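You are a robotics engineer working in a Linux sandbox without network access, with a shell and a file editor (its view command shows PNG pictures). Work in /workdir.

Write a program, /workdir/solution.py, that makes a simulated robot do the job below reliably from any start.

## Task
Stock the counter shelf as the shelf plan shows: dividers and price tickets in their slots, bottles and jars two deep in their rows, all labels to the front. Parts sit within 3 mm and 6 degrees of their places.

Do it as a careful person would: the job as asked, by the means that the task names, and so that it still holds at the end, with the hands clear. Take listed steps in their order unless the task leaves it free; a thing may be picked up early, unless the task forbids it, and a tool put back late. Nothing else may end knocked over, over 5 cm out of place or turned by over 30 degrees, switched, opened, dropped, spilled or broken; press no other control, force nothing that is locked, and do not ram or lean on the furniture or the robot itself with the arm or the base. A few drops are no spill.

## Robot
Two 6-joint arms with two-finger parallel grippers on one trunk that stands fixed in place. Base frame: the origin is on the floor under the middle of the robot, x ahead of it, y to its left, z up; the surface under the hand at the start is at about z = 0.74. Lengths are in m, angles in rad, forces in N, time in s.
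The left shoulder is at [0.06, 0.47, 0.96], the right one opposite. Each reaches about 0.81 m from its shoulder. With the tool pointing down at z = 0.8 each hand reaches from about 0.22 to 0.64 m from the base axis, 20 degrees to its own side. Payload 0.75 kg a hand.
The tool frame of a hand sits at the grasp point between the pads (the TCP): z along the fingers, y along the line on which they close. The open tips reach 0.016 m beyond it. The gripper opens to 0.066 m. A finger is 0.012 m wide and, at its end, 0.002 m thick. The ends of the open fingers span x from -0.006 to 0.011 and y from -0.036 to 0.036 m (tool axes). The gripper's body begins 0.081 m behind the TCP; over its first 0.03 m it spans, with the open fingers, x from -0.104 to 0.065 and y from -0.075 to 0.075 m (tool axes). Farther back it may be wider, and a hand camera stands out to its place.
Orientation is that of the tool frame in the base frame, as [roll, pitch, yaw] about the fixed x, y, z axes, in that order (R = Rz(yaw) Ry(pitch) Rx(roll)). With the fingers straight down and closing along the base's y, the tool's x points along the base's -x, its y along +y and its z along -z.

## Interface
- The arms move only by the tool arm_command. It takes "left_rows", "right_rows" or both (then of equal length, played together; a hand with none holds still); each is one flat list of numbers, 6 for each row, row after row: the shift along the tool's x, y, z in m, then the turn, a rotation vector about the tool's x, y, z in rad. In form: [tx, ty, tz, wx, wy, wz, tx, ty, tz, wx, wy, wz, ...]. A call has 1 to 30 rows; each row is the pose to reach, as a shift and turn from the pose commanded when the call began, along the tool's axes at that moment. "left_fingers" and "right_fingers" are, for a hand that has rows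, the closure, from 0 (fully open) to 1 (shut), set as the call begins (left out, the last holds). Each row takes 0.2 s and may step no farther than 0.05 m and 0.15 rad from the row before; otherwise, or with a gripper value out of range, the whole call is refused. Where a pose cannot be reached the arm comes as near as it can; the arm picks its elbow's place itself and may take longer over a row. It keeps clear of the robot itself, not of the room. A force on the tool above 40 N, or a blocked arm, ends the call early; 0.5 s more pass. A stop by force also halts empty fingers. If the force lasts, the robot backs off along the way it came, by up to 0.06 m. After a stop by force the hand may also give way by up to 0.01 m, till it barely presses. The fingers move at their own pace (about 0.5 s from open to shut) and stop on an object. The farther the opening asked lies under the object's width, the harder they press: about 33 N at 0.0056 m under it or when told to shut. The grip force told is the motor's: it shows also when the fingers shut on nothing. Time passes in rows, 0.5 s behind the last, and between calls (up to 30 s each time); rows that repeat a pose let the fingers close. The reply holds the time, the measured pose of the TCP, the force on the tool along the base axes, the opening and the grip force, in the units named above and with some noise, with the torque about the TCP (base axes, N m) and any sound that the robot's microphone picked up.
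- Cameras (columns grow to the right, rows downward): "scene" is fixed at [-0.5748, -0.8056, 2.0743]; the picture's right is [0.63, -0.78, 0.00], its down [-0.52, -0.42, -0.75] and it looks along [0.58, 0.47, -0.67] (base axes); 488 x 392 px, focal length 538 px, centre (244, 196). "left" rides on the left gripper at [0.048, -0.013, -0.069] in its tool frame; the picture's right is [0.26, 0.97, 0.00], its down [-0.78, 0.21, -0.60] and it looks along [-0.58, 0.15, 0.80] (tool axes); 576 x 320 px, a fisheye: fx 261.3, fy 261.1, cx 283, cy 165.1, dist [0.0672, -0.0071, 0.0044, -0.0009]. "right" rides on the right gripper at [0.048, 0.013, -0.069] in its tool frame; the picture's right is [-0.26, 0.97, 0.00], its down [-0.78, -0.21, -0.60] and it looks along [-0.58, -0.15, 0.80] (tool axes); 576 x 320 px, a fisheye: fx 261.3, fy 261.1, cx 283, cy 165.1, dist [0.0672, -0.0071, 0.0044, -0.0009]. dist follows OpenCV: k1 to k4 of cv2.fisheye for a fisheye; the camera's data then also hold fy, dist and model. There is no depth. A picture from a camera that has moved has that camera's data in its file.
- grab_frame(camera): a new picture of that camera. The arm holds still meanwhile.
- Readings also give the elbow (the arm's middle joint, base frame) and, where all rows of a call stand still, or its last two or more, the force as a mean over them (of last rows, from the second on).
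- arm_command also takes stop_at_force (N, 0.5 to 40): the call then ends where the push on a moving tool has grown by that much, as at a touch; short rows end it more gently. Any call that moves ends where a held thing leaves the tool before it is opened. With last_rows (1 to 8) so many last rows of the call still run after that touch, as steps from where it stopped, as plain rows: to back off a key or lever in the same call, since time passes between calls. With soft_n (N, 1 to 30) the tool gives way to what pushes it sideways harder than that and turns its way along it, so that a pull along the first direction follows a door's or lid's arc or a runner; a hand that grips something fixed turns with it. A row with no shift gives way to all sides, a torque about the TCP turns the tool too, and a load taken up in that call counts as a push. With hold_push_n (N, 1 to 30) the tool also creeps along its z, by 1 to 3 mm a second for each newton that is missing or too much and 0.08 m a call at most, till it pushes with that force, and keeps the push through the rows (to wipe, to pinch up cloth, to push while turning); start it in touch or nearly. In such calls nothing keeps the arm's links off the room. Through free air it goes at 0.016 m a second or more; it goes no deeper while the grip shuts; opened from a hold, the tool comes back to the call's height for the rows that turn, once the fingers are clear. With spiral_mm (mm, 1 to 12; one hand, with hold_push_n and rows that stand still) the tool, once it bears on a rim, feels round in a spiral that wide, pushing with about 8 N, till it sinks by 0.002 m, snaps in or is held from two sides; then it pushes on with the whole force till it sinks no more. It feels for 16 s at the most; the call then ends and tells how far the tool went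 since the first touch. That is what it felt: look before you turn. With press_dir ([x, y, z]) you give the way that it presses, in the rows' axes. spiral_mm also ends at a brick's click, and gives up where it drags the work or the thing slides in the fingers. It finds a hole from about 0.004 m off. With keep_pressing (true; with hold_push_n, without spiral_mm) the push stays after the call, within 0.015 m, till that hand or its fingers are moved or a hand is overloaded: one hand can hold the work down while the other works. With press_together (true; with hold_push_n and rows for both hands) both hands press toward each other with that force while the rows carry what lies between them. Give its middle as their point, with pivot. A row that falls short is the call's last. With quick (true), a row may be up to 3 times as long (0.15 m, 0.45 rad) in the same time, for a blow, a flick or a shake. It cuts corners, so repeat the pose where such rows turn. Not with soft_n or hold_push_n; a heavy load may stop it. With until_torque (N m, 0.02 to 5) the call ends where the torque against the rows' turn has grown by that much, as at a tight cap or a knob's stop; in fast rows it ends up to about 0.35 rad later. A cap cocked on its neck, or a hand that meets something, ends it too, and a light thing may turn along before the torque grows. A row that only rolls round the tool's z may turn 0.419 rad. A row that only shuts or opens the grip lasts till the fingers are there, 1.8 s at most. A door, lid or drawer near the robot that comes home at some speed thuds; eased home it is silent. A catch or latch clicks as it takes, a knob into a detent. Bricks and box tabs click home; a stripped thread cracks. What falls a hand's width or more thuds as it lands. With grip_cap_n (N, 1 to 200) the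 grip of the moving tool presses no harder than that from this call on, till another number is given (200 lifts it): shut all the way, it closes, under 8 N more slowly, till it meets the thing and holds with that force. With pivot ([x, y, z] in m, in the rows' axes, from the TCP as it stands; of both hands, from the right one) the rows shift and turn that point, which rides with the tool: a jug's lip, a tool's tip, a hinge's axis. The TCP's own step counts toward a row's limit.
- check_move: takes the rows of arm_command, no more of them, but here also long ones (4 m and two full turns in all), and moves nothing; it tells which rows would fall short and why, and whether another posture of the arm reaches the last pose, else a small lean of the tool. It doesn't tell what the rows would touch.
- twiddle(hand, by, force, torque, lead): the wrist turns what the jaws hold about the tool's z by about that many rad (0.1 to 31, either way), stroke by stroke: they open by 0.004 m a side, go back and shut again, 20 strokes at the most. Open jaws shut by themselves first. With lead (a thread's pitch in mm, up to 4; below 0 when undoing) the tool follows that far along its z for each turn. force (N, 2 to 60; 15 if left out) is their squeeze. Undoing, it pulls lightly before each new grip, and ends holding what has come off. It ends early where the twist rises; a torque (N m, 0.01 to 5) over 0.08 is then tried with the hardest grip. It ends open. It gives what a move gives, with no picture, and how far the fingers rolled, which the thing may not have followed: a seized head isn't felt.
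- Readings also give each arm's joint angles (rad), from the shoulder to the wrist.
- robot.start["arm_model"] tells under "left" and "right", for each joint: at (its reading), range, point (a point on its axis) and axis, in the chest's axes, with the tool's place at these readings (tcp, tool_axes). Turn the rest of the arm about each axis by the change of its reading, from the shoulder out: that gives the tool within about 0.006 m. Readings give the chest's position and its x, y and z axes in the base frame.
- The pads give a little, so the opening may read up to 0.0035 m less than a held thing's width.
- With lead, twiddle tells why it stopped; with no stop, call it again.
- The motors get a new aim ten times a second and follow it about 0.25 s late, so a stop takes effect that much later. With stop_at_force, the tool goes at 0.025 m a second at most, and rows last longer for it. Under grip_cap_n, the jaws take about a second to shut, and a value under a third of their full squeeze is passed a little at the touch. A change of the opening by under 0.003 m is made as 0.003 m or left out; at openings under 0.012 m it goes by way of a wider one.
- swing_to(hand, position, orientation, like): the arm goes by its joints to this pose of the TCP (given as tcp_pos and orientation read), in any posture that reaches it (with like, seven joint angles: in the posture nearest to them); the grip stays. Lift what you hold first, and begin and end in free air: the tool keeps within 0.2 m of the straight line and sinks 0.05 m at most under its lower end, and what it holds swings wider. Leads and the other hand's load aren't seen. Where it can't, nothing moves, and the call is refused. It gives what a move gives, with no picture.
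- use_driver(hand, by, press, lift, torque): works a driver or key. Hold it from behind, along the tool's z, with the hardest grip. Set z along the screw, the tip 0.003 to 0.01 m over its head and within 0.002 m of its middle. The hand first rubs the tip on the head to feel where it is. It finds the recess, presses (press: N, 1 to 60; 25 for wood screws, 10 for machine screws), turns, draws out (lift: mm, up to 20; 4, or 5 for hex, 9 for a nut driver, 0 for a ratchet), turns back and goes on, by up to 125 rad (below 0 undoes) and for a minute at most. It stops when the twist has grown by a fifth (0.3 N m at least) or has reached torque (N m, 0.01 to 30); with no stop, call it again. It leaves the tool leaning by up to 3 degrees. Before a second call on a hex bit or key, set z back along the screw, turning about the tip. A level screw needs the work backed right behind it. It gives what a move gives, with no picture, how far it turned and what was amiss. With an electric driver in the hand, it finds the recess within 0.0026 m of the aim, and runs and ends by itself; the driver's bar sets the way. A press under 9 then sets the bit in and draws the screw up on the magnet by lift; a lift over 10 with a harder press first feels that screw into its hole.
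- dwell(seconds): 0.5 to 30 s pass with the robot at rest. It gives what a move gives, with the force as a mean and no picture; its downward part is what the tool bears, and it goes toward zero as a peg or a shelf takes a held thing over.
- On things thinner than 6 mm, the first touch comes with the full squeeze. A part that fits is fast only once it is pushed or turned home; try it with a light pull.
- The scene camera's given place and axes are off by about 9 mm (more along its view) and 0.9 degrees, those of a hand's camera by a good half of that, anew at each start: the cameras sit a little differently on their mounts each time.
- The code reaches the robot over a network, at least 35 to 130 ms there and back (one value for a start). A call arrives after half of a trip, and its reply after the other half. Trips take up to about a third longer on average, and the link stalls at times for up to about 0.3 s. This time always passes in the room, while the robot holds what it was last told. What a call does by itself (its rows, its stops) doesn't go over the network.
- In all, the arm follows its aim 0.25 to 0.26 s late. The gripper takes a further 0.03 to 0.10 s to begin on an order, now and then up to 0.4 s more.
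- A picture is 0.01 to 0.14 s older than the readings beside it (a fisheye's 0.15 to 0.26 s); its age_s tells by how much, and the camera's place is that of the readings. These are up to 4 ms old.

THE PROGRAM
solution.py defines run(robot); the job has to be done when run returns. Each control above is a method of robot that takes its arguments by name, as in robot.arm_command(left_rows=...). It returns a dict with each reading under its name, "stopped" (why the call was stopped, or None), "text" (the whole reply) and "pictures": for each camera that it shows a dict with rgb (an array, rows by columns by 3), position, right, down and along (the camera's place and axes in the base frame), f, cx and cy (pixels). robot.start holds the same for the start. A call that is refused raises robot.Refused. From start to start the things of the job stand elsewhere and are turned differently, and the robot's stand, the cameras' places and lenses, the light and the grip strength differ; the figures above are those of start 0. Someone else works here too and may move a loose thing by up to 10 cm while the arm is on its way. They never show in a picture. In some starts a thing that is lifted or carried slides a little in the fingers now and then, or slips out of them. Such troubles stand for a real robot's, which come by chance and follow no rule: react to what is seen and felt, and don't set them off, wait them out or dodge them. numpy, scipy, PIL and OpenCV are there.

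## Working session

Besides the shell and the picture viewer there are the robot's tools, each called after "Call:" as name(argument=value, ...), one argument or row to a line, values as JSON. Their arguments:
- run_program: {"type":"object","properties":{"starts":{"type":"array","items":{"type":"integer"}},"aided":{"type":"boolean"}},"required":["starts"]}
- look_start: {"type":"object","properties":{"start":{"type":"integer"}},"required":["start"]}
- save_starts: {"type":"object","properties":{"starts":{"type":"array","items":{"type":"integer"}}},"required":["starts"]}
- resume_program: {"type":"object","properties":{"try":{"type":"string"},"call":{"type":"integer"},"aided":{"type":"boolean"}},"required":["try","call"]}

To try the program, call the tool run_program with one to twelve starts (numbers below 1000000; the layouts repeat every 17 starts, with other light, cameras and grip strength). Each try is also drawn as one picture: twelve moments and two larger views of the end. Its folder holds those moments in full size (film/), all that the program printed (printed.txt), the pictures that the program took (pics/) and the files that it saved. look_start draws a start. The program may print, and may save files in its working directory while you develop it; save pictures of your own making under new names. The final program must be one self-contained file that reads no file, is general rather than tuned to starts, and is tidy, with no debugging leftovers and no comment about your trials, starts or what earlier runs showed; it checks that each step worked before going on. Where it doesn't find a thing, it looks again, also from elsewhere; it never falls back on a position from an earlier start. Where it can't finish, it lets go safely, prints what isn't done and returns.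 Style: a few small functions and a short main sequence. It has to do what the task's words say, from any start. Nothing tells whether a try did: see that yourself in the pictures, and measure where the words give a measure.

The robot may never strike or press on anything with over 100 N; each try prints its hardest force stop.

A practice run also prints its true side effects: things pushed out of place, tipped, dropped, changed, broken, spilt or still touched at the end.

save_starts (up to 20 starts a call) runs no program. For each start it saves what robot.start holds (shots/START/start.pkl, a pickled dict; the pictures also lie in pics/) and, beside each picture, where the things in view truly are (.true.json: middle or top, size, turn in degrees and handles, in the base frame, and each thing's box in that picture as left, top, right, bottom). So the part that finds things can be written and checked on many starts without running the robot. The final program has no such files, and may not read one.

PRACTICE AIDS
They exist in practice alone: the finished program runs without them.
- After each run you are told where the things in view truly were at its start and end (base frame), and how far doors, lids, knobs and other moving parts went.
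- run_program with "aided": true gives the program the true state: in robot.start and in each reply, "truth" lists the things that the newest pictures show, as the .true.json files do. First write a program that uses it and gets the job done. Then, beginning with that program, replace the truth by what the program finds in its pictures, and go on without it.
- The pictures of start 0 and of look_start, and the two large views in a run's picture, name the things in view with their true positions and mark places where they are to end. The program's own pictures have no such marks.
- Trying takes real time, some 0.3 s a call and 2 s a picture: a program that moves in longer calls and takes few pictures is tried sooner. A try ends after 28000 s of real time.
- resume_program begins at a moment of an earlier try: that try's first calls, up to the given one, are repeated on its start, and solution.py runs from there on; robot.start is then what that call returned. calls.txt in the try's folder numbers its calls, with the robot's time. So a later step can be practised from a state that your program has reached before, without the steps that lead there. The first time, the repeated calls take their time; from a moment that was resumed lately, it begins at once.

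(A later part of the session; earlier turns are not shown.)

```bash
cd /workdir && sed -n 520,1000p solution.py
```

```text
        t = np.linspace(0, 1, int(max(np.linalg.norm(step[:3]) / .005, np.linalg.norm(step[3:]) / .03)) + 2)[:, None]
        return self.joints(start @ pose(t * step[:3], Rotation.from_rotvec(t * step[3:]).as_matrix()))

    def paced(self, path, pace):
        """The path in rows that each move the tool by about pace, which may differ from step to step."""
        T = self.tool(reached(path))
        step = between(T[:-1], T[1:])
        size = np.max([np.linalg.norm(step[:, :3], axis=1), np.linalg.norm(step[:, 3:], axis=1) / 3, abs(np.diff(path, axis=0)).max(1) / 4], 0)
        length = np.r_[0, np.cumsum(size / pace + 1e-9)]
        at = np.linspace(0, length[-1], int(length[-1]) + 2)[1:]
        return np.stack([np.interp(at, length, joint) for joint in path.T], 1)

    def line(self, goal, pace=.012, pressing=False):
        self.follow(self.paced(self.straight(self.target, goal), pace), pressing)

    def ease(self, q, pace):
        """Go to a posture nearby, with all joints moving evenly."""
        self.follow(self.paced(np.array([self.target, q]), pace))

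    def upward(self, q, height, load):
        return self.spared(self.straight(q, self.drawn_in(shifted(self.tool(q), Z * height), .604)), load)

    def rise(self, height):
        self.follow(self.paced(self.upward(self.target, height, self.in_hand()), .005))

    def miss(self, target, point, sinking=False):
        """How far a point of the tool frame rests off its place for these joint angles. For one that is to sink further,
        the level part counts from the arc on which the shoulder lowers it."""
        now, there, lower = apply(self.tool(np.array([self.q, target, target + np.eye(6)[1] * .001])), [point])[:, 0]
        return now - there - sinking * (lower - there) * (1, 1, 0) * (now - there)[2] / (lower - there)[2]

    def settle(self, target, point, within, tries=3, sinking=False):
        """Rest with a point of the tool frame at its place for these joint angles. Joints stick, so each try starts afresh
        from above; each may end a little farther off than the one before."""
        goal = self.tool(target)
        back = self.joints(self.drawn_in(shifted(goal, Z * .008), .604)) - target
        back[2:] = np.copysign(np.maximum(abs(back[2:]), .014), (-1, *back[3:]))
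        for attempt in range(tries + 1):
            if attempt:
                self.follow([target + back * s for s in (1, 1, .7, .45, .25, .1, 0)])
            else:
                self.ease(target, .004)
            miss = self.miss(target, point, sinking)
            if np.linalg.norm(miss / within) < 1 + .07 * attempt:
                return
            if attempt and np.linalg.norm(miss) > .012:
                raise Trouble(f'the {self.name} hand is held up by something')
            self.bias = self.bias + (self.q - target).clip(-.02, .02) * (.5 if attempt < 3 else .3)

    def levelled(self, path):
        """A path with the wrist set so that what is upright at its start stays upright."""
        T = self.tool(path)
        up = T[:, :3, :3] @ T[0, 2, :3]
        swing = unit(np.cross(up, Z) + 1e-12) * np.arccos(up[:, 2:].clip(-1, 1))
        R = Rotation.from_rotvec(swing - np.linspace(0, 1, len(path))[:, None] * swing[-1]).as_matrix() @ T[:, :3, :3]
        return self.joints(pose(T[:, :3, 3] + HAND * (R[:, :, 2] - T[:, :3, 2]), R))

    def across(self, start, goal, load):
        """The joints' even way between two postures, with a load kept level; a light one only if the wrist allows it."""
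        path = np.linspace(start, goal, 40)
        level = self.levelled(path) if load else path
        return path if load and not load.HEAVY and not smooth(level) else level

    def direct_route(self, start, goal, solids, opening, load):
        """Legs of a clear way between two postures: up, back or aside, then across, and down again."""
        ends = self.tool(np.array([start, goal]))
        margins = np.minimum(self.clearance(np.array([start, goal]), opening, solids, load) - .004, .018)
        out = (ends[:, :3, 3] - self.shoulder) * (1, 1, 0)
        inward = unit(out) * np.linalg.norm(out, axis=1).min() - out
        for aside, height in lattice((0, .08 * self.side), np.arange(ends[:, 2, 3].min(), 1.25, .025)):
            for back, stretch in (0, .602), (0, .56), (0, .5), (-.07 * ends[:, :3, 2], .58), (inward, .602):
                tops = self.drawn_in(shifted(ends, np.outer(np.maximum(height - ends[:, 2, 3], 0), Z) + back + aside * Y), stretch)
                up, down = self.straight(start, tops[0]), self.straight(goal, tops[1])[::-1]
                if smooth(up) and smooth(down):
                    path = np.vstack([up, self.across(up[-1], down[0], load), down])
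                    path = self.spared(path, load) if smooth(path) else path
                    legs = np.split(path, [len(up), -len(down)])
                    needs = margins[0], .018 if np.ptp(legs[1], axis=0).max() > .06 else margins.min(), margins[1]
                    if smooth(path) and abs(path[-1] - goal).max() < .02 and all(
                            self.clearance(legs[k], opening, solids, load).min() > needs[k] for k in (1, 0, 2)):
                        return [leg for leg in legs if np.ptp(leg, axis=0).max() > .01] or [np.array([start, goal])]
        return None

    def route(self, start, goal, solids, opening=OPEN, load=None):
        """Legs of a clear way between two postures, by way of home where need be; None if there is none."""
        if np.isnan([start, goal]).any():
            return None
        legs = self.direct_route(start, goal, solids, opening, load)
        if legs:
            return legs
        home = self.home(self.tool(start)[:3, :3] if load else None)
        legs = comfort(home) > 0 and self.direct_route(start, home, solids, opening, load)
        rest = legs and self.direct_route(home, goal, solids, opening, load)
        return legs + rest if rest else None

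    def way_to(self, goal, solids):
        return self.route(self.target, goal, solids, self.opening, self.in_hand())

    def go(self, goal, solids):
        """Go to a posture by a clear way; more slowly with a load, and where there is little room."""
        legs = self.way_to(goal, solids)
        if legs is None:
            raise Trouble(f'the {self.name} arm finds no clear way')
        self.bias, rows = np.zeros(6), []
        for leg in legs:
            room = self.clearance(leg, self.opening, solids, self.in_hand())
            rows += [*self.paced(leg, np.interp(np.minimum(room[1:], room[:-1]), (.015, .04), (.007, .024) if self.load else (.014, .036))), leg[-1]]
        self.follow(rows)

    def face(self, marks, toward, reach, solids):
        """Go where the camera shows the marks past the fingers, as nearly as can be from this far off in the direction toward.
        Tells whether there is such a place."""
        choices = lattice(np.radians(np.arange(-180, 180, 12)), np.radians(np.arange(0, 111, 10)), np.radians([0, 90, 180, 270]),
                          (-.3, -.08, .15), (.8, 1, 1.25, 1.6, 2.1))
        R = aim(*choices[:, :3].T)
        camera = R @ self.mount[:3, :3]
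        back = -camera @ turn(0, -choices[:, 3])[:, :, 2:]
        eyes = np.mean(marks, 0) + back[..., 0] * reach * choices[:, 4:]
        q = self.joints(pose(eyes - R @ self.mount[:3, 3], R))
        cost = (3 * ((back[..., 0] - unit(np.array(toward, float))) ** 2).sum(1) + abs(np.log(choices[:, 4])) + .3 * abs(choices[:, 3] + .08)
                + .05 * abs(q - self.q).sum(1) + .1 * np.maximum(abs(q[:, 3]) - 1.5, 0))
        fit = np.flatnonzero(comfort(q) > 0)
        fit = fit[np.argsort(cost[fit])][:2000]
        fit = fit[self.clearance(q[fit], OPEN, solids) > .022]
        shown = self.open_view.sees(self.open_view.project((marks - eyes[fit, None]) @ camera[fit], np.eye(4)))
        screens = [solid for solid in solids if solid[1].any() and distance(marks, solid).min() > 0]
        shown &= ~hidden(eyes[fit, None], marks, screens + self.other.solids())
        for k in fit[np.argsort(cost[fit] - 3 * shown.mean(1))][:12]:
            if self.route(self.target, q[k], solids):
                if self.opening < OPEN - .003:
                    self.grip(OPEN)
                self.go(q[k], solids)
                return True
        return False


# ---------------------------------------------------------------- the shelf, and calibration on it

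COUNTER, FLOOR, RAIL_TOP, SIDE_TOP, BACK_TOP = .740, .770, .782, .815, .8395
RAIL, DEPTH, INNER, OUTER = .020, .160, .200, .206
DIVIDER_SLOTS = (.12, .04, -.04, -.12)
TICKET_SLOTS = {'coriander': .12, 'tandoori': 0., 'herb': -.08, 'cheese': -.16}
WALLS = [block((DEPTH, -OUTER, COUNTER), (DEPTH + .006, OUTER, BACK_TOP)),
         *(block((RAIL, INNER * side, COUNTER), (DEPTH, OUTER * side, SIDE_TOP)) for side in (1, -1))]
SHELF = WALLS + [block((0, -OUTER, COUNTER), (RAIL, OUTER, RAIL_TOP - .001))]
REDDER, LESS_RED, DARKER, LIGHTER, ANY = (0, -.6, -.4), (1, 0, 0), (-.4, -.3, -.3), (.4, .3, .3), (0, 0, 0)


def slot_edges(eye, middle, half, counts, colour):
    out = []
    for axis in (0, 1):
        for sign in (1, -1):
            normal = np.eye(3)[axis] * sign
            along = np.eye(3)[1 - axis] * half[1 - axis] * (.9 if counts[axis] > 2 else .5)
            p = np.array(middle) + normal * half[axis] - Z * .00045
            if (eye - p) @ normal > eye[2] - p[2]:
                p += .00045 * (normal + Z)
            out.append(edge(p - along, p + along, counts[axis], -normal, colour))
    return out


def shelf_edges(eye):
    """The shelf's edges that show well from this place."""
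    out = [edge((DEPTH, -INNER, FLOOR), (DEPTH, INNER, FLOOR), 40, -X, LIGHTER),
           edge((DEPTH, -OUTER, BACK_TOP), (DEPTH, OUTER, BACK_TOP), 30, -Z, DARKER)]
    if not -.01 < eye[0] < 0:
        out.append(edge((0, -OUTER, RAIL_TOP), (0, OUTER, RAIL_TOP), 40, X, LESS_RED if eye[0] < 0 else REDDER))
    if not RAIL < eye[0] < 2 * RAIL:
        out.append(edge((RAIL, -OUTER, RAIL_TOP), (RAIL, OUTER, RAIL_TOP), 40, -X, REDDER if eye[0] < RAIL else LESS_RED))
    if not 0 < eye[0] < RAIL:
        x, z = (0, COUNTER + .001) if eye[0] < 0 else (RAIL, FLOOR)
        out.append(edge((x, -OUTER, z), (x, OUTER, z), 30, Z, REDDER))
    for s in (1, -1):
        within = s * eye[1] < OUTER
        out.append(edge((.002, s * OUTER, RAIL_TOP), (RAIL - .002, s * OUTER, RAIL_TOP), 4, -s * Y, REDDER if within else LESS_RED))
        out.append(edge((2 * RAIL, s * INNER, FLOOR), (DEPTH - .005, s * INNER, FLOOR), 8, -s * Y, LIGHTER))
        if within and eye[0] < -.02:
            out.append(edge((0, s * OUTER, COUNTER + .005), (0, s * OUTER, RAIL_TOP - .003), 4, -s * Y, REDDER))
        if s * eye[1] < INNER - .02:
            out.append(edge((RAIL + .005, s * INNER, SIDE_TOP), (DEPTH - .005, s * INNER, SIDE_TOP), 8, -Z, DARKER))
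    for y in DIVIDER_SLOTS:
        out += slot_edges(eye, (.0898, y, FLOOR), (.0622, .0025), (1, 12), DARKER)
    for y in TICKET_SLOTS.values():
        out += slot_edges(eye, (.0098, y, RAIL_TOP), (.003, .0308), (7, 2), (-1, 0, 0))
    return np.vstack(out)


def seek_shelf(view, span, step):
    """The camera's place after a search for the red rail, the pale floor and the slots, within span of the guess."""
    r, g, b = cv2.split(cv2.GaussianBlur(view.rgb, (0, 0), 1.5) + 8)
    red, pale = np.float32((r > 1.7 * g) & (r > 1.6 * b)), np.float32((b > 1.05 * r) & (b > 110) & (b < 1.5 * r))
    lines = cv2.morphologyEx(np.log(g), cv2.MORPH_BLACKHAT, np.ones((11, 11))).clip(0, .3) / .3
    lines = cv2.GaussianBlur(lines * cv2.dilate(pale, np.ones((9, 9))), (0, 0), 2)
    clues = [(lattice((.003, .017), np.linspace(-.2, .2, 21), [RAIL_TOP]), 4 * red - 2),
             (lattice(np.arange(.035, .16, .03), np.linspace(-.19, .19, 14), [FLOOR]), pale - .5),
             (lattice(np.arange(.035, .15, .02), DIVIDER_SLOTS, [FLOOR]), 4 * lines),
             (lattice((.005, .015), (-.22, -.215, .215, .22), [RAIL_TOP]), -2 * red)]
    shifts = lattice(np.arange(-span, span, step), np.arange(-span, span, step), [0])
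    yaws = np.radians(np.arange(-4, 4.1, 2) if span < .1 else np.arange(-12, 12.1, 3))
    score = np.array([sum(sample(image * view.free, view.project(P @ turn(2, yaw).T + shifts[:, None])).sum(1)
                          for P, image in clues) for yaw in yaws])
    i, k = np.unravel_index(score.argmax(), score.shape)
    return inv(upright(*shifts[k], yaws[i])) @ view.T


def track_shelf(view, T, reaches, boxes=(), spread=(.01,) * 3 + (.04,) * 3):
    """Fit the camera's place to the shelf's edges. Gives it, its information and the share of edges that agree."""
    guess, x = T, None
    for reach in reaches:
        edges = shelf_edges(T[:3, 3])
        edges = edges[view.sees(view.project(edges[:, :3], T)) & ~hidden(T[:3, 3], edges[:, :3], SHELF + list(boxes))]
        uv, normal, strength = find_edges(view, edges, T, reach)
        good = (strength > 3) & view.sees(uv)
        x, H, r = solve(lambda x: ((view.project(edges[good, :3], nudge(guess, x)) - uv[good]) * normal[good]).sum(1) * 4 / reach, spread, x)
        T = nudge(guess, x)
    return T, H, (abs(r) < 2).sum() / max(len(edges), 60)


def fit_mount(arm, views):
    """The camera's place on the hand, from the open fingers' outline in the mean of some pictures."""
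    view = views[0]
    grey = np.mean([v.rgb for v in views], (0, 3), np.float32)
    edges = np.vstack([part for a, b, c, d in both_fingers(FINGER_OUTLINE, view.opening)
                       for part in (edge(a, a + .95 * (b - a), 16, X), edge((3 * b + c) / 4, (b + 3 * c) / 4, 4, Z),
                                    edge(c + .06 * (d - c), d, 16, -X))])
    edges[:, 6:9] = np.cross(edges[:, 3:6], edges[:, :3] - arm.mount[:3, 3]) * np.sign(-edges[:, 1:2])
    uv, normal = edge_normals(view, edges, arm.mount)
    shifts = lattice(*[np.arange(-.016, .0161, .001)] * 3)
    tries = view.project(edges[:, :3] - shifts[:, None], arm.mount)
    light = np.log(cv2.GaussianBlur(grey, (0, 0), 1.5) + 15)
    score = np.minimum(sample(light, tries + 2.5 * normal) - sample(light, tries - 2.5 * normal), .6).mean(1)
    x = np.r_[shifts[score.argmax()] @ arm.mount[:3, :3], 0, 0, 0]
    for reach in (6, 4, 3, 2):
        uv, normal = edge_normals(view, edges, nudge(arm.mount, x))
        steps, values = strips(grey, uv, normal, reach)
        offset, strength = strongest(steps, np.gradient(values, axis=1), reach)
        uv, good = uv + offset[:, None] * normal, strength > 2
        x, H, r = solve(lambda x: ((view.project(edges[good, :3], nudge(arm.mount, x)) - uv[good]) * normal[good]).sum(1) * 2,
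                        [.005] * 6, x, outlier=reach / 2)
    if (abs(r) < 2).sum() < 40:
        raise Trouble(f'the {arm.name} camera does not show its fingers')
    return nudge(arm.mount, x), H


def whitening(information, floor):
    """The matrix that puts an error in units of its spread, given a fit's information and a further covariance."""
    return np.linalg.cholesky(inv(inv(information) + floor)).T


def fit_arm(arm, sightings, mount, mount_information):
    """Fit the joints' offsets, the base's place and the camera's mount to the camera places found on the shelf."""
    q, seen = np.array([s[0] for s in sightings]), np.array([s[1] for s in sightings])
    weights = []
    for joints, T, H in sightings:
        J = jacobian(lambda d: between(T, arm.tool(joints + d) @ mount), np.zeros(6))[1]
        weights.append(whitening(H / 4, J @ J.T * .0008 ** 2 + np.diag([.0002] * 3 + [.0005] * 3) ** 2))
    mount_weight = whitening(mount_information / 4, np.diag([.0001] * 3 + [.0005] * 3) ** 2)
    level = upright(*arm.base[:2, 3], 0, yaw_of(arm.base))

    def take(x):
        arm.offset, arm.base, arm.mount = np.r_[0, x[:5]], nudge(level, x[5:11]), nudge(mount, x[11:])

    def errors(x):
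        take(x)
        return np.r_[np.einsum('nij,nj->ni', weights, between(seen, arm.tool(q) @ arm.mount)).ravel(), mount_weight @ x[11:]]

    spread = [.01, .01, .05, .05, .05] + [.2, .2, .003, .0005, .0005, .2] + [.003] * 3 + [.006] * 3
    x = solve(errors, spread, outlier=1e3)[0]
    x, _, r = solve(errors, spread, x, outlier=2.5)
    take(x)
    return np.sqrt((r[:-6].reshape(-1, 6) ** 2).mean(1))


def unsurveyed():
    """Room that the goods and the posters may fill, for as long as they have not been looked at."""
    return [block((-.3, -.8, .7), (.6, .8, .85)), block((0, .2, .7), (.6, .8, .945)), block((.25, -.8, .7), (.6, .15, 1.02))]


def first_sighting(view, span):
    """The best fit of the shelf in a view; the slots repeat, so the lanes beside the best guess are tried as well."""
    if span > .1:
        view.T = seek_shelf(view, span, .008)
    guess = seek_shelf(view, .04, .003)
    fits = [track_shelf(view, shifted(guess, Y * shift), (8, 8, 6, 4, 3, 2, 2)) for shift in ((0, -.08, .08) if span > .1 else (0,))]
    return max(fits, key=lambda fit: fit[2])


def find_shelf(arm):
    """Set the arm's base roughly, from a picture taken high over the counter."""
    for x, y, heading in (.36, .06, -.3), (.42, -.02, -.6), (.32, .16, 0), (.44, .14, -.3):
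        arm.swing(arm.joints(arm.drawn_in(arm.base @ pose((x, y * arm.side, 1.08), aim(heading * arm.side, .75, np.pi)))))
        arm.grip(OPEN)
        view = arm.look()
        T, _, share = first_sighting(view, .2)
        if share > .7:
            seen = T @ inv(arm.T @ arm.mount)
            ahead = apply(inv(seen), (DEPTH / 2, 0, FLOOR))
            arm.base = shifted(arm.base, ((DEPTH / 2, 0, FLOOR) - ahead) * (1, 1, 0))
            return view
    raise Trouble(f'the {arm.name} camera does not find the shelf')


def calibrate(arm):
    """Look at the shelf in many postures, and fit the arm's model to what is seen."""
    views = [find_shelf(arm)]
    for heading, tilt, roll in np.radians([(60, 45, 220), (20, 60, 180), (-20, 60, 180), (-40, 60, 220), (-60, 15, 220),
                                           (-60, 0, 40), (60, 15, 40), (60, 30, -40)]):
        R = aim(-heading * arm.side, tilt, roll * arm.side)
        ray = R @ (-.33, .09 * arm.side, .94)
        eye = np.array([.06, .05 * arm.side, FLOOR]) - ray * .26 / -ray[2]
        for lift in (0, .03, .06):
            q = arm.joints(arm.drawn_in(pose(eye + lift * Z - R @ arm.mount[:3, 3], R), .585))
            if comfort(q) > 0 and arm.clearance(q, OPEN, unsurveyed()) > .03 and arm.route(arm.q, q, unsurveyed()):
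                arm.go(q, unsurveyed())
                views.append(arm.look())
                break
    mount, information = fit_mount(arm, views)
    arm.mount, sightings = mount, {}
    for view in views + views:
        view.locate(arm)
        T, H, share = track_shelf(view, view.T, (6, 4, 3, 2, 2)) if len(sightings) > 3 else first_sighting(view, .04)
        if share > .72:
            sightings[view] = view.q, T, H
            errors = fit_arm(arm, list(sightings.values()), mount, information)
    if len(sightings) < 5 or np.median(errors) > 2:
        raise Trouble(f'the {arm.name} arm cannot be calibrated on the shelf')
    arm.open_view = views[-1]


# ---------------------------------------------------------------- the goods

class Thing:
    """One of the goods. T is the pose of the middle of its top; its print faces its own -y."""

    def __init__(self, T, name=None):
        self.T, self.name, self.target = T, name, None
        self.stocked = self.lost = self.label_read = False
        self.failures = self.tries = 0

    def __str__(self):
        return ' '.join(filter(None, (self.name, type(self).__name__.lower())))

    def marks(self, T=None):
        """Points on it that a look should take in."""
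        return np.vstack([skin(solid) for solid in self.solids(T)])[::2]

    def identify(self, views, solids):
        """Name the thing by its colours, and tell whether they fit its kind."""
        return True

    def visible_edges(self, view, T, solids):
        edges = self.edges(apply(inv(T), view.T[:3, 3]))
        return edges[view.shows(apply(T, edges[:, :3]), solids)]

    def ways(self, place):
        """The poses in which it sits rightly in a place."""
        return [place]

    def off(self, place):
        """How far it is from sitting in a place, as a share of what is allowed; a degree is kept back for the reading of its label."""
        twists = between(np.array(self.ways(place)), self.T)
        return np.maximum(np.linalg.norm(twists[:, :3], axis=1) / .003, np.linalg.norm(twists[:, 3:], axis=1) / np.radians(5)).min()

    def moved(self, frame, twist):
        return nudge(frame, twist) @ inv(frame) @ self.T

    def search(self, views, solids, frame, twists):
        """The twist, among these that move it along the frame's axes, with which its edges show most strongly."""
        score = 0
        for view in views:
            edges = self.visible_edges(view, self.T, solids)
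            uv, normal = edge_normals(view, edges, inv(self.T) @ view.T)
            J = jacobian(lambda x: (view.project(edges[:, :3], inv(self.moved(frame, x)) @ view.T) * normal).sum(1), np.zeros(6))[1]
            steps, slope = edge_slopes(view, edges, uv, normal, 40)
            slope = np.sqrt(slope.clip(0, 25)) * view.sees(uv[:, None] + steps[:, None] * normal[:, None])
            at = np.rint((twists @ J.T - steps[0]) * 2).astype(int).clip(0, len(steps) - 1)
            score = score + slope[np.arange(len(edges)), at].sum(1)
        return twists[np.argmax(score)]

    def track(self, views, solids, frame, spread, x=np.zeros(6), reaches=(4, 3, 2, 2)):
        """Fit the pose to the edges in the views, by a twist x along the frame's axes. Gives it and the share of edges that agree."""
        for reach in reaches:
            T, found, count = self.moved(frame, x), [], 0
            for view in views:
                edges = self.visible_edges(view, T, solids)
                uv, normal, strength = find_edges(view, edges, inv(T) @ view.T, reach)
                good = (strength > 2.5) & view.sees(uv)
                found.append((view, edges[good, :3], uv[good], normal[good]))
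                count += len(edges)
            x, _, r = solve(lambda x: np.concatenate([((view.project(P, inv(self.moved(frame, x)) @ view.T) - uv) * normal).sum(1)
                                                      for view, P, uv, normal in found]) * 3 / reach, spread, x)
        return self.moved(frame, x), (abs(r) < 1.8).sum() / max(count, 20)


class Plate(Thing):
    """A flat part: LENGTH along its x, THICK along its y."""
    STANDING, HELD = (.005, .005, .0007, .01, .004, .1), (.004, .0005, .004, .005, .08, .005)
    LIFT, WEIGHT, HEAVY = .04, .5, False

    def solids(self, T=None):
        x, y, T = self.LENGTH / 2, self.THICK / 2, self.T if T is None else T
        return [block((cut - x, -y, -self.HEIGHT), (x - cut, y, cut - self.ROUND / 2), T) for cut in {0, self.ROUND / 2}]

    @classmethod
    def grasps(cls):
        """Tool poses with the pads on the two faces, just under the top, and a cost for each."""
        heading, tilt, roll, shift = lattice((0, np.pi), np.radians(np.arange(0, 76, 5)), (0, np.pi), cls.SHIFTS).T
        R = aim(heading, tilt, roll)
        return pose(np.outer(shift * np.cos(heading), X) - .013 * Z - R @ PAD, R), .2 * abs(tilt - .4) + .5 * abs(shift) / cls.LENGTH

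    def off(self, place):
        """How far it is from sitting in a slot, as a share of what is allowed; the slot itself guides it sideways and lengthwise."""
        twist = min(between(np.array(self.ways(place)), self.T), key=np.linalg.norm)
        return abs(twist / (.008, .008, .004, .2, .1, .1)).max()

    def outline(self):
        """Corners (x, 0, z), clockwise as seen from the front."""
        arc = np.linspace(0, np.pi / 2, 4 if self.ROUND else 1)
        right = np.c_[self.LENGTH / 2 - self.ROUND * (1 - np.sin(arc)), 0 * arc, -self.ROUND * (1 - np.cos(arc))]
        right = np.vstack([right, (self.LENGTH / 2, 0, -self.HEIGHT)])
        return np.vstack([right[::-1] * (-1, 1, 1), right])

    def edges(self, eye):
        """Seen from the side, the outline of the face; seen from above, both edges of the top and the ends."""
        corners, out, frontal = self.outline(), [], abs(eye[1]) > .55 * np.linalg.norm(eye)
        ahead = np.roll(corners, -1, 0)
        normals = np.cross(unit(ahead - corners), Y)
        facing = ((eye - corners) * normals).sum(1) > 0
        for k, (a, b, normal) in enumerate(zip(corners, ahead, normals)):
            count = int(np.linalg.norm(b - a) / .004) + 1
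            for side in (1, -1):
                shift, face_shows = Y * side * self.THICK / 2, side * eye[1] > self.THICK / 2
                if face_shows and frontal:
                    out.append(edge(a + shift, b + shift, count, -normal, self.face_step(normal, side)))
                elif face_shows and facing[k]:
                    out.append(edge(a + shift, b + shift, count, -side * Y, LIGHTER if normal[2] > .7 else ANY))
                elif (face_shows or facing[k]) and not frontal:
                    out.append(edge(a + shift, b + shift, count, -normal if face_shows else -side * Y))
            if facing[k] != facing[k - 1] and not frontal:
                out.append(edge(a - Y * self.THICK / 4, a + Y * self.THICK / 4, 3, -normal - normals[k - 1]))
        return np.vstack(out)

    @classmethod
    def candidates(cls, view, middle, span, z):
        """Poses, best first, at which the view shows a pale strip like this part's top edge."""
        size, gap, length = int(span * 2000), int(cls.THICK * 1000) + 1, int((cls.LENGTH - cls.ROUND) * 1000)
        red, _, blue, free = cv2.split(view.from_above(middle, span, z))
        layers = cv2.merge([np.log(blue + 10) - .6 * np.log(red + 10), np.float32(blue > .8 * red), free])
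        found = []
        for yaw in np.arange(-90, 90, 1.5):
            M = cv2.getRotationMatrix2D((size / 2, size / 2), yaw, 1)
            shade, pale, free = cv2.split(cv2.blur(cv2.warpAffine(layers, M, (size, size)), (5, 3)))
            ridge = np.minimum(shade - np.roll(shade, gap, 0), shade - np.roll(shade, -gap, 0)).clip(-.05, .15) / .15
            ridge *= pale * cv2.erode(free, np.ones((2 * gap + 1, 1)))
            beyond = cv2.blur(ridge, (14, 1)).clip(0)
            score = cv2.blur(ridge, (length, 1)) - .3 * (np.roll(beyond, length // 2 + 14, 1) + np.roll(beyond, -length // 2 - 14, 1))
            for v, u in np.argwhere((score > .4) & (score == cv2.dilate(score, np.ones((15, 31))))):
                xy = cv2.invertAffineTransform(M) @ (u, v, 1) / 1000 + middle[:2] - span
                found.append((score[v, u], upright(*xy, z, np.radians(yaw))))
        out = []
        for _, T in sorted(found, key=lambda f: -f[0]):
            if all((abs(between(other, T)[:2]) > (.8 * cls.LENGTH, .012)).any() for other in out):
                out.append(T)
        return out

    def colours(self, views, solids, depths):
        """Logarithms of the colours that show on the top edge (depth 0) or on the faces, against each view's brightness."""
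        out = [np.zeros((1, 3))]
        for view in views:
            eye = apply(inv(self.T), view.T[:3, 3])
            points = apply(self.T, lattice(np.linspace(-.44, .44, 25) * self.LENGTH, [any(depths) * np.sign(eye[1]) * self.THICK / 2], -np.array(depths)))
            if abs(eye[1]) > .1 * eye[2] or not any(depths):
                out.append(np.log(sample(view.rgb, view.project(points[view.shows(points, solids)])) + 10) - np.log(view.brightness))
        return np.vstack(out)


class Divider(Plate):
    LENGTH, THICK, HEIGHT, ROUND, STORED, SHELVED = .124, .004, .064, .014, .810, .820
    COUNT, ALIKE, SOUGHT_AT, SPREAD = 4, 4, (-.05, .32, .8), (.08, .08, 0)
    GRIPPED, OPENING, SUNK, DIP, INSET, SHIFTS = .003, .024, .014, .09, .0038, (0, -.015, -.03, -.042)
    SEEN_FROM = (-.3, -.4, 1), (-.6, .5, 1), (-.8, -.6, 1), (0, 0, 1), (-1, 0, 1)
```

```bash
cd /workdir && sed -n 1000,1460p solution.py
```

```text
    SEEN_FROM = (-.3, -.4, 1), (-.6, .5, 1), (-.8, -.6, 1), (0, 0, 1), (-1, 0, 1)

    def places(self):
        return [upright(.0898, y, self.SHELVED) for y in DIVIDER_SLOTS]

    @staticmethod
    def face_step(normal, side):
        return DARKER

    def ways(self, place):
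        return [place, place @ upright(0, 0, 0, np.pi)]

    def identify(self, views, solids):
        top, face = (np.median(self.colours(views, solids, depths), 0) for depths in ([0], (.007, .012, .02)))
        return top[2] > top[0] - .05 and face.mean() + .1 < top.mean() < .35 and face.mean() < -.12 and face[2] > face[0] - .4


class Ticket(Plate):
    LENGTH, THICK, HEIGHT, ROUND, STORED, SHELVED = .060, .005, .048, 0, .796, .818
    COUNT, ALIKE, SOUGHT_AT, SPREAD = 4, 1, (-.09, 0, .79), (.04, .18, 0)
    GRIPPED, OPENING, SUNK, DIP, INSET, SHIFTS = .004, .018, .012, .13, .006, (.01, 0, -.01, -.02)
    SEEN_FROM = (-.8, -.1, 1), (-1, .1, .6), (-.4, 0, 1), (-.8, -.6, 1), (-.8, .6, 1)
    # The logarithms of red to green and of green to blue in each header, against the white top edge.
    HEADERS = {'coriander': (-.04, -.05), 'tandoori': (.55, .1), 'herb': (-.17, .21), 'cheese': (.18, .46)}

    def places(self):
        return [upright(.0098, TICKET_SLOTS[self.name], self.SHELVED, -np.pi / 2)]

    @staticmethod
    def face_step(normal, side):
        return (0, -.3, -.7) if normal[2] > .7 and side < 0 else ANY

    def edges(self, eye):
        header = edge((-.027, -.0025, -.017), (.027, -.0025, -.017), 10, -Z, (0, .3, .7))
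        return np.vstack([super().edges(eye)] + [header] * int(eye[1] < -.4 * eye[2]))

    def identify(self, views, solids):
        self.T = self.T @ upright(0, 0, 0, np.pi * (self.T[0, 1] < 0))
        top, header = np.median(self.colours(views, solids, [0]), 0), self.colours(views, solids, (.005, .009, .013))
        header = np.median(header[header.min(1) <= np.median(header.min(1))], 0) - top
        self.name = min(self.HEADERS, key=lambda name: np.linalg.norm(np.diff(header) + self.HEADERS[name]))
        return top.mean() > .1 and top[2] > top[0] - .22 and header.min() < -.6


SHADES = ' .:-+*#@'
# The print all round each label, from behind to behind in steps of 3 degrees.
LABELS = {
    'coriander': [
        '                                              .:---:::::----::::::----::..              .............                   ',
        '                                                .......::................               ..::::::::::::::.               ',
        '                        ......     ......      ..::::::::.:::::::::::...     ...::::..  ...          ..                 ',
        '                        .........:+#@@@##+:    .::::::::::::::---:::::::..   .-+*###*-:..........                       ',
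        '                               ..-*#@@@@#*:.        ..::::::::::::.        .:--+*####+-..   ...........                 ',
        '                           ......:-**##**-.         ..:::::::::::::......  .:-+**#***-:..   .........::..               ',
        '                        .......    .-++++-..     ..-+**##############*+-:.....:-*#*+-:...............::::               ',
        '                        ..........:-***-:.......:-*#@@@@@@@@@@@@@@@@#*-:........ ....   ..::::::::....:::               '],
    'tandoori': [
        '                          .                      .--:.:-+-::-::-:++::.                   ::---++++-. ...:..             ',
        '                        ......                   .:--++------::-----+-.                 .:-++-----:. ...:....           ',
        '               .:--:   .....::...   :+***:  .....   ... .......:..  .......    .--:     ...:::.     .:-::.....          ',
        '               .---:.  ..::...:..  .-*@@#:  :+-+++***+++--*+-++*++-.++*#+*+: .-*#*-.   ....::..  ...:-:::......   .     ',
        '               .:--:.  ..:.....    -#@@#*:  .--++++++-------------:.+-+*--: ..:::....  ...::--:.....::..:....  .....    ',
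        '               .::::   ........    .:-:. ..          .:.        .:...     ....-*##*-:...:::---:....::::::..... ......   ',
        '                      ..........    .---...........:+#@@*+-:-*###*-..   .....:*@@@#*-::::::--:::::.::::::..........     ',
        '                    .... .. ..:... .-**+:....::::::+@@@@@@@##@@@#-::......::::::+###+:::-----:::------::...........     '],
    'herb': [
        '      .             ..     ...                   .--:.::++:.:::::-+::.                  .:---------.....:. .    ....    ',
        '                        ..:::::.                 .:---+-+---+:-+-++++-.                 .:-++---+++:    .. . ........   ',
        '     .:--+-            ....:.               .-.:----:---::---.  :--::-----:.   .-++:    .....:.    ..::::.............  ',
        '     :--+*+            ... ....    .-*##*:  -#-+#+*-:+*+*+*++-  ++:*+*+**+*:  .+@@#-.   ...... ...  .::..  ...........  ',
        '    .:::-+-           ........     :*@@@#-  -*-+*+*-:+*++-+-++..++:++++*+..   :#@#-    ....:--::....:::..  :::......:.. ',
        '...  .:::::           ......:::.  .-*#@@*:.... ..........:-+-:..:--++:.:......:*###*-.....:::-::.  ..:.... :::..     ...',
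        '....                  .... .:::...  .:*#*-...      :+**##@@@###*##@@*:  ......-*#@#*-:..:..::::::...::::.. .........    ',
        '.......             ..:...  .:::..   .-**+:...::..:+#@###+:+*****###*-..::::::.......::::::--:.::::-:::...     ..::::...'],
    'cheese': [
        '                        .. ....                  .--:::-*+::-::::++--:              ....:::-::-+--:..                   ',
        '            ....  ...  .::::..:.                  :--++++----::+-++---.                 .:-++---++-:.                   ',
        '      ---+**##@#+#@@#- .:::.:..      .:-:.. .:::..:::-:-::::::::. .::::::-:.    ....    ..  ...     .                   ',
        '      --+++*####*#@##-.:::....      .-#@#+..-+-+++***+-*+-+*++*-..+*+*****+-.  .-++*-. ......                           ',
        '      -::---****-+###-.::..:.:..  .:-*@@#+-:-+--+--++--+-:-+++*:..++++*+*-.. .:-+***-    ...:::.                        ',
        '      . .:::--++:+#**:.::....::::..-**##+:....:.     ......::::.  ...         :+*++-:    ..:::::.  ..                   ',
        '        .     ...:::..::::::::::....-+**#+:.      .:+*##***#@@@@#+:..         :-++:..    .....:::. .:.                  ',
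        '      .........:..:------::::::::...-+++-:...:::::+*####**+-+*@@#+-::..........-*-.       .....:::.::.                  '],
}


TURNS = 72
LANES = {'coriander': (.08, .16), 'tandoori': (0,), 'herb': (-.08,), 'cheese': (-.16,)}
ROWS = .125, .055


def rim(radius, z, angles, inward, colour):
    """Edge rows along a level circle. Inward is given as (outward from the axis, up)."""
    out = np.c_[np.cos(angles), np.sin(angles), 0 * angles]
    return np.c_[out * radius + Z * z, np.cross(Z, out), out * inward[0] + Z * inward[1], np.tile(colour, (len(angles), 1))]


def flanks(eye, radius, top, bottom, count, colour):
    """Edge rows along the two sides of an upright cylinder's outline."""
    angles = np.arctan2(eye[1], eye[0]) + np.arccos(min(radius / np.hypot(*eye[:2]), 1)) * np.array([1, -1])
    return [edge(radius * out + Z * top, radius * out + Z * bottom, count, -out, colour) for out in turn(2, angles) @ X]


class Container(Thing):
    """A bottle or a jar, with a coloured cap."""
    STANDING, HELD = (.005, .005, .0007, .001, .001, 1e-4), (.0015, .0015, .01, .008, .008, 1e-4)
    LIFT, HEAVY = .065, True

    def places(self):
        return [upright(x, y, self.SHELVED, -np.pi / 2) for x in ROWS for y in LANES[self.name]]

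    def solids(self, T=None):
        return [column(radius, low, high, self.T if T is None else T) for radius, low, high in self.PROFILE]

    @classmethod
    def grasps(cls):
        """Tool poses with the pads on the cap, by tilt and roll and then by heading, and a cost for each tilt and roll."""
        tilt, roll = lattice(np.radians(np.arange(0, 91, 10)), (0, np.pi)).T
        R = aim(np.arange(TURNS) * 2 * np.pi / TURNS, tilt[:, None], roll[:, None])
        return pose(-.011 * Z - R @ PAD, R), .1 * abs(tilt - .7)

    def cap_edges(self, eye):
        toward, half = np.arctan2(eye[1], eye[0]), np.arccos(min(self.CAP / np.hypot(*eye[:2]), 1))
        angles = np.linspace(-np.pi, np.pi, int(self.CAP * 1600), endpoint=False)
        near = abs(angles) < half
        out = [rim(self.CAP - .0003, -.0003, toward + angles[~near if eye[2] > 0 else near], (-1, -.1), self.TINT)]
        if half:
            out += [rim(self.CAP, -self.SKIRT, toward + angles[abs(angles) < half - .3], (0, 1), self.TINT),
                    *flanks(eye, self.CAP, -.003, .003 - self.SKIRT, 5, self.TINT)]
        return out

    def edges(self, eye):
        out = self.cap_edges(eye)
        top, bottom = self.LABEL
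        if np.hypot(*eye[:2]) > self.RADIUS + .4 * (eye[2] - top):
            out += [*flanks(eye, self.RADIUS + .0002, top - .002, bottom - .006, 12, (0, 0, 0)),
                    rim(self.RADIUS, top, np.arctan2(eye[1], eye[0]) + np.linspace(-1, 1, 15), (0, -1), (0, .3, .7))]
        return np.vstack(out)

    def unwrap(self, view, heights, solids):
        """The colours all round the body, degree by degree from behind, and how well each of them shows."""
        out = turn(2, np.radians(np.arange(360) + .5)) @ Y
        points = apply(self.T, out * self.RADIUS + Z * heights[:, None, None])
        to_eye = view.T[:3, 3] - points
        facing = (unit(to_eye) * (out @ self.T[:3, :3].T)).sum(-1).clip(.15) - .15
        return sample(view.rgb, view.project(points)) + 8, facing / np.linalg.norm(to_eye, axis=-1) * view.shows(points, solids)

    def ink(self, view, solids):
        """How much darker than the paper the label is, in eight rows, and how well each place shows."""
        rgb, weight = self.unwrap(view, np.linspace(*self.LABEL, 36)[2:-2], solids)
        light = np.float32(np.log(rgb @ (.25, .25, .5)))
        paper = cv2.blur(cv2.dilate(light * (weight > 0), np.ones((17, 9))), (9, 5))
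        dark = np.sqrt((paper - light).clip(.04, .9)).reshape(8, 4, 360).mean(1)
        return gaussian_filter1d(dark, 1, mode='wrap'), weight.reshape(8, 4, 360).min(1)

    def read_label(self, views, solids=()):
        """The turn about its axis by which the label's print stands off this pose, and how well the print matches."""
        pattern = np.array([[SHADES.index(c) for c in row] for row in LABELS[self.name]], float)
        pattern = gaussian_filter1d(pattern.repeat(3, 1), 1.2, mode='wrap')
        patterns = np.array([np.roll(pattern, shift, 1) for shift in range(-180, 180)])
        score, total = np.zeros(360), 1e-9
        for view in views:
            ink, weight = self.ink(view, solids)
            a, b = (x - (x * weight).sum(-1, keepdims=True) / (weight.sum(-1, keepdims=True) + 1e-9) for x in (patterns, ink))
            match = (a * b * weight).sum((1, 2)) / np.sqrt((a * a * weight).sum((1, 2)) * (b * b * weight).sum() + 1e-9)
            score, total = score + match * weight.sum() * min((weight > 0).sum() / 500, 1), total + weight.sum()
        return np.radians(score.argmax() - self.FRONT), score.max() / total

    @classmethod
    def candidates(cls, view, middle, span, z):
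        """Poses, best first, at which the view shows a disc like this kind's cap."""
        image, radius = view.from_above(middle, span, z), cls.CAP * 1000
        free = image[..., 3].copy()
        tint = cls.tinted(image[..., :3] + 8) * free
        reach = np.hypot(*np.indices((81, 81)) - 40)
        disc, ring = np.float32(reach < radius - 1), np.float32(abs(reach - radius - 3) < 2)
        inside = cv2.filter2D(tint, -1, disc / disc.sum())
        covered = inside / (cv2.filter2D(free, -1, disc / disc.sum()) + 1e-3)
        score = covered - .5 * cv2.filter2D(tint, -1, ring / ring.sum())
        out = []
        peaks = np.argwhere((score == cv2.dilate(score, np.ones((21, 21)))) & (score > .62) & (covered > .9) & (inside > .5))
        for v, u in sorted(peaks, key=lambda peak: -score[tuple(peak)]):
            T = upright(*middle[:2] - span + (u / 1000, v / 1000), z)
            if all(np.linalg.norm(T - other) > 2 * cls.RADIUS - .01 for other in out):
                out.append(T)
        return out


class Jar(Container):
    RADIUS, HEIGHT, CAP, SKIRT, STORED, SHELVED, TINT = .027, .088, .026, .021, .832, .858, (-.4, -.3, .7)
    PROFILE, LABEL, FRONT = [(RADIUS, -HEIGHT, 0)], (-.039, -.070), 180.4
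    COUNT, ALIKE, SOUGHT_AT, SPREAD = 6, 6, (.03, -.36, .82), (.12, .08, 0)
    GRIPPED, OPENING, WEIGHT = .051, OPEN, 2.3
    SEEN_FROM = (-.5, .3, 1), (-.4, -.6, 1), (-1, 0, 1), (0, 0, 1), (0, .7, 1)
    # The logarithms of red to green and of green to blue in each dip.
    HUES = {'tandoori': (1, .35), 'herb': (-.45, 1), 'cheese': (.35, 1)}

    def identify(self, views, solids):
        heights = np.r_[np.arange(-.038, -.026, .002), np.arange(-.079, -.072, .002)]
        rgb, weight = (np.concatenate(part) for part in zip(*(self.unwrap(view, heights, solids) for view in views)))
        hue = -np.diff(np.log(rgb))
        hue = (hue * (weight * (hue ** 2).sum(-1) * (rgb.argmin(-1) == 2))[..., None]).sum((0, 1))
        self.name = max(self.HUES, key=lambda name: hue @ unit(np.array(self.HUES[name])))
        return True

    @staticmethod
    def tinted(rgb):
        return rgb[..., 2] > 1.8 * rgb[..., :2].max(-1)


class Bottle(Container):
    RADIUS, HEIGHT, CAP, SKIRT, STORED, SHELVED, TINT = .0235, .196, .0148, .022, .940, .966, (.7, -.4, -.3)
    PROFILE, LABEL, FRONT = [(RADIUS, -HEIGHT, -.055), (.019, -.055, -.035), (CAP, -.035, 0)], (-.113, -.166), 179
    COUNT, ALIKE, SOUGHT_AT, SPREAD = 4, 4, (.2, .31, .92), (.09, .08, 0)
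    GRIPPED, OPENING, WEIGHT = .028, .048, 3.2
    SEEN_FROM = (-.6, -.3, 1), (-1, .4, .8), (-.7, -.7, .7), (-.2, 0, 1), (-1, 0, .5)

    def identify(self, views, solids):
        self.name = 'coriander'
        return True

    @staticmethod
    def tinted(rgb):
        return (rgb[..., 0] > 2 * rgb[..., 1:].max(-1)) & (rgb[..., 0] > 90)


# ---------------------------------------------------------------- the scene

FIXTURES = SHELF + [block((-.3, -.8, .7), (.6, .8, FLOOR)), block((.25, -.8, .7), (.6, .15, 1.02))]
UNDERFOOT = SHELF + [block((-.3, -.8, .7), (.6, .8, .759)), block((0, -OUTER, .7), (DEPTH, OUTER, FLOOR))]


def on_shelf(T):
    return -.012 < T[0, 3] < DEPTH + .02 and abs(T[1, 3]) < OUTER + .012


def may_stand(kind, T):
    """Whether a thing at this height can be there: raised on the shelf, or else not far from its supply."""
    if T[2, 3] > kind.STORED + .005:
        return on_shelf(T)
    return not on_shelf(T) and (abs(T[:3, 3] - kind.SOUGHT_AT) < np.array(kind.SPREAD) + .15).all()


class Scene:
    """The two arms and the goods that have been found."""

    def __init__(self, robot):
        self.arms, self.things, self.vacated = (Arm(robot, 'left'), Arm(robot, 'right')), [], []
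        self.arms[0].other, self.arms[1].other = self.arms[::-1]
        self.chance = np.random.default_rng(0)

    def nearest(self, point):
        return min(self.arms, key=lambda arm: np.linalg.norm(arm.shoulder - point))

    def goods(self, but=None):
        """The room that the goods fill; what is lost counts where it was last."""
        return [solid for thing in self.things if thing is not but for solid in thing.solids()]

    def known(self, kind=Thing):
        return [thing for thing in self.things if isinstance(thing, kind) and not thing.lost]

    def holder(self, thing):
        return next((arm for arm in self.arms if arm.load is thing), None)

    def vacant(self, place, thing):
        return gap(np.array([(*place[:2, 3], FLOOR + .03)]), np.zeros(1), self.goods(thing)) > .012

    def obstacles(self, arm, room=ELBOW_ROOM):
        """All that the arm has to keep clear of."""
        return FIXTURES + self.goods(arm.load) + arm.other.solids(room=room)

    def anchored(self, view):
        """The view with its camera's place corrected by the shelf's edges, if enough of them show."""
        T, _, share = track_shelf(view, view.T, (5, 3, 2, 2), self.goods() + view.screens, (.0015,) * 3 + (.005,) * 3)
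        if share > .6:
            view.T = T
        return view

    def prepare(self):
        """Lift both hands clear, and calibrate one arm after the other."""
        for arm in self.arms:
            arm.swing(arm.raised(arm.T, max(1.06 - arm.T[2, 3], 0)).clip(LIMITS[0] + .05, LIMITS[1] - .05))
        for arm in self.arms:
            arm.swing(arm.home())
        for arm in self.arms:
            calibrate(arm)
            self.park(arm, unsurveyed())

    def park(self, arm, solids=()):
        """Send an arm home, unless it is there; the other goes first if it stands in the way."""
        if abs(arm.home() - arm.target).max() > .2:
            if not arm.way_to(arm.home(), self.obstacles(arm) + [*solids]):
                home = arm.other.home(arm.other.T[:3, :3] if arm.other.load else None)
                arm.other.go(home, self.obstacles(arm.other) + [*solids])
            arm.go(arm.home(), self.obstacles(arm) + [*solids])

    def sort_out(self, kind, views, count, middle, z):
        """Of all that looks like this kind in any of the views, the ones that hold up best in all of them."""
        found, out, known = {}, [], [solid for thing in self.known() for solid in thing.solids()]
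        for view in views:
            for T in [T for T in kind.candidates(view, middle, .28, z) if may_stand(kind, T)][:12]:
                thing, fitted = kind(T), [other.T for other in found if found[other] > .65]
                if view.shows(T[None, :3, 3], UNDERFOOT + known)[0] and all(np.linalg.norm((T - other)[:3, 3]) > .006 for other in fitted):
                    thing.T, found[thing] = thing.track(views, UNDERFOOT + known, T, kind.STANDING, reaches=(6, 4, 3, 2))
        for thing in sorted(found, key=found.get, reverse=True):
            marks = thing.marks()
            if (len(out) < count and found[thing] > .5 and gap(marks, np.zeros(len(marks)), known + WALLS) > .002
                    and thing.identify(views, UNDERFOOT + known) and sum(other.name == thing.name for other in self.known(kind) + out) < kind.ALIKE):
                out.append(thing)
                known += thing.solids()
        return out

    def lose(self, lost):
        """Give up on where a thing was taken to be; if that was in the supply, on its like there as well."""
        for thing in self.known(type(lost)):
            if thing is lost or not on_shelf(thing.T) and not on_shelf(lost.T):
                thing.lost, thing.stocked = True, False
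        self.vacated = []

    def missing(self, kind):
        return kind.COUNT - len(self.known(kind))

    def admit(self, thing):
        """Take in a thing that has been found, in place of the nearest of its kind that is lost."""
        lost = [other for other in self.things if other.lost and type(other) is type(thing)]
        if lost:
            self.things.remove(min(lost, key=lambda other: np.linalg.norm((other.T - thing.T)[:2, 3])))
        self.things.append(thing)

    def survey(self, kind, shelved, sides):
        """Find the missing things of this kind, in their supply or else on the shelf, from as many of these sides as it takes."""
        middle, spread, z = ((DEPTH / 2, 0, kind.SHELVED), (.06, .16, 0), kind.SHELVED) if shelved else (kind.SOUGHT_AT, kind.SPREAD, kind.STORED)
        aimed_at, views, found = np.array(middle), [], []
        for toward in sides:
            arm = self.nearest(aimed_at + .1 * toward)
            self.park(arm.other, unsurveyed())
            marks = aimed_at + lattice(np.linspace(-1, 1, 5), np.linspace(-1, 1, 7), [0]) * spread
            if arm.face(marks, toward, .28, self.obstacles(arm) + unsurveyed()):
                views.append(arm.look())
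                found = self.sort_out(kind, views, self.missing(kind), np.array(middle), z)
            if len(found) == self.missing(kind) and len(views) > 2:
                break
            if found:
                aimed_at = (aimed_at + 2 * np.mean([thing.T[:3, 3] for thing in found], 0)) / 3
        for thing in found:
            self.admit(thing)

    def search(self, kind):
        """Look for the missing things of this kind: where they were lost or belong, then elsewhere, then from new sides."""
        shelved = any(thing.lost and on_shelf(thing.T) for thing in self.things if isinstance(thing, kind))
        for where, shake in (shelved, 0), (not shelved, 0), (shelved, .3):
            if self.missing(kind):
                self.survey(kind, where, self.chance.normal(kind.SEEN_FROM, shake))


# ---------------------------------------------------------------- choosing grasps

def backed_off(T):
    """The tool's pose before it takes a thing and after it has left it."""
    return shifted(T, .02 * Z - .042 * T[..., :3, 2])


def grasps_of(thing):
    """The grasps that keep the hand itself off a thing, and their costs, which are shaken up anew after each failure."""
    grasps, costs = thing.grasps()
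    costs = costs + np.random.default_rng(thing.failures).uniform(0, .2 * min(thing.failures, 3), len(costs))
    for side in (1, -1):
        points, radii = hand_balls(thing.OPENING, side)
        fit = gap(apply(grasps.reshape(len(costs), -1, 4, 4)[:, 0], points), radii, thing.solids(np.eye(4))) > .003
        grasps, costs = grasps[fit], costs[fit]
    return grasps, costs


def strain(arm, T, thing, solids):
    """How hard it is for the arm to take or leave a thing with each of these tool poses: 0 at ease, inf not at all."""
    q = arm.joints(np.array([T, backed_off(T), lifted(thing, T)]))
    ease = np.minimum((comfort(q).min(0) + .03) / .25, 1)
    for posture in q[:2]:
        fit = ease > 0
        ease[fit] = np.minimum(ease[fit], (arm.clearance(posture[fit], thing.OPENING, solids) - .002) / .01)
    return np.where(ease > 0, (1 - ease) ** 2, np.inf)


def lifted(thing, T):
    """A pose raised by as much as draws the thing clear of what it stands in."""
    return shifted(T, Z * thing.LIFT)


def can_carry(scene, arm, thing, grasp, goal):
    load, solids = type(thing)(inv(grasp)), FIXTURES + scene.goods(thing)
    lift = arm.upward(arm.joints(thing.T @ grasp), thing.LIFT, load)
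    return (smooth(lift) and arm.clearance(lift, thing.OPENING, solids).min() > .002
            and arm.route(lift[-1], arm.joints(lifted(thing, goal) @ grasp), solids, thing.OPENING, load) is not None)


def container_ratings(scene, arm, thing, T, costs):
    """For a container taken or left with each of these tool poses: the cost, the angles of the two joints that roll, the lean
    that an overloaded shoulder has to keep after taking it, and the lean with which it can be left."""
    q = arm.joints(np.array([T, lifted(thing, T)]))
    over, leans = arm.overload(q, thing) + .15, q[..., 1]
    cost = costs + strain(arm, T, thing, FIXTURES + scene.goods(thing)) + .4 * np.nan_to_num(over.max(0) + .35).clip(0)
    kept = np.where(over > 0, leans + .02, -np.inf).max(0)
    left = np.where((over[1] > 0) & (leans[0] < leans[1] - .003), np.nan, leans.min(0))
    return np.array([cost, q[0, ..., 3], q[0, ..., 5], kept, left], np.float32)


def plan_container(scene, thing, goal):
    """The arm, the grasp and the place for a container's next move. Where one move cannot turn the label far enough,
    it is set down on the way: where it or another stood, or on a free place of the shelf."""
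    grasps, costs = grasps_of(thing)
    step, needed = 2 * np.pi / TURNS, wrap(yaw_of(goal) - yaw_of(thing.T))
    steps = round(needed / step)
    rolled = (np.arange(TURNS)[:, None] + np.arange(TURNS)) % TURNS
    free = [p for p in (*lattice(ROWS, sum(LANES.values(), ()), [thing.SHELVED]), *scene.vacated) if scene.vacant(pose(p), thing)
            and np.linalg.norm(p - (goal[:3, 3], thing.T[:3, 3]), axis=1).min() > .01]
    start = upright(*thing.T[:3, 3], steps * step - needed)

    def ratings(T):
        return np.stack([container_ratings(scene, arm, thing, T @ grasps, costs[:, None]) for arm in scene.arms], 1)

    def moves(a, b):
        """Costs by turn, arm, tilt and roll, and heading. No joint can roll the long way round with the load upright."""
        b = np.moveaxis(b[..., rolled], 3, 1)
        fit = (abs(a[1] - b[1]) < np.pi) & (abs(a[2] - b[2]) < np.pi) & (b[4] > a[3]) & ((a[3] == -np.inf) | (a[1] * b[1] > 0))
        return np.where(fit, 1 + a[0] + b[0], np.inf)

    first, places, there = ratings(start), [], []
    for more in [goal[:3, 3]], [thing.T[:3, 3], *free]:
        places, there = places + more, there + [ratings(pose(p)) for p in more]
        hops = np.array([[moves(a, b).min((1, 2, 3)) for b in there] for a in there])
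        to_go = np.full((len(places), TURNS), np.inf)
        to_go[0, 0] = 0
        for _ in range(5):
            to_go = np.minimum(to_go, (hops[..., None] + to_go[:, rolled[-np.arange(TURNS)]]).min((1, 2)))
        total = np.array([moves(first, b) + rest[(steps - np.arange(TURNS)) % TURNS, None, None, None] for b, rest in zip(there, to_go)])
        for _ in range(30):
            place, by, hand, k, heading = np.unravel_index(total.argmin(), total.shape)
            if total.min() > (2.3 if len(places) == 1 else 99):
                break
            grasp = inv(thing.T) @ start @ grasps[k, heading]
            target = upright(*places[place], yaw_of(goal) + (by - steps) * step)
            if can_carry(scene, scene.arms[hand], thing, grasp, target):
                return scene.arms[hand], grasp, target
            total[place] += .1
            total[place, :, hand, k, np.arange(heading - 2, heading + 3) % TURNS] = np.inf
    raise Trouble(f'no hand can bring the {thing} to its place')


def entry(thing, slot, hold, dip):
    """The tool's pose that puts a plate's lower corner nearest to the fingers at the mouth of a slot, a little in from its end,
    with the plate dipped by this angle. Gives that corner in the tool frame, and the way toward that end."""
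    near = np.copysign(1, apply(inv(hold), PAD)[0])
    corner = np.array([near * thing.LENGTH / 2, 0, -thing.HEIGHT])
    tilted = pose(corner + (-near * thing.INSET, 0, thing.SUNK), turn(1, near * dip)) @ pose(-corner)
    return slot @ tilted @ inv(hold), apply(hold, corner), near * slot[:3, 0]


def slot_strain(scene, arm, thing, slot, grasps):
    entering = np.array([entry(thing, slot, inv(grasp), thing.DIP)[0] for grasp in grasps])
    return np.maximum(*(strain(arm, T, thing, FIXTURES + scene.goods(thing)) for T in (slot @ grasps, entering)))
```

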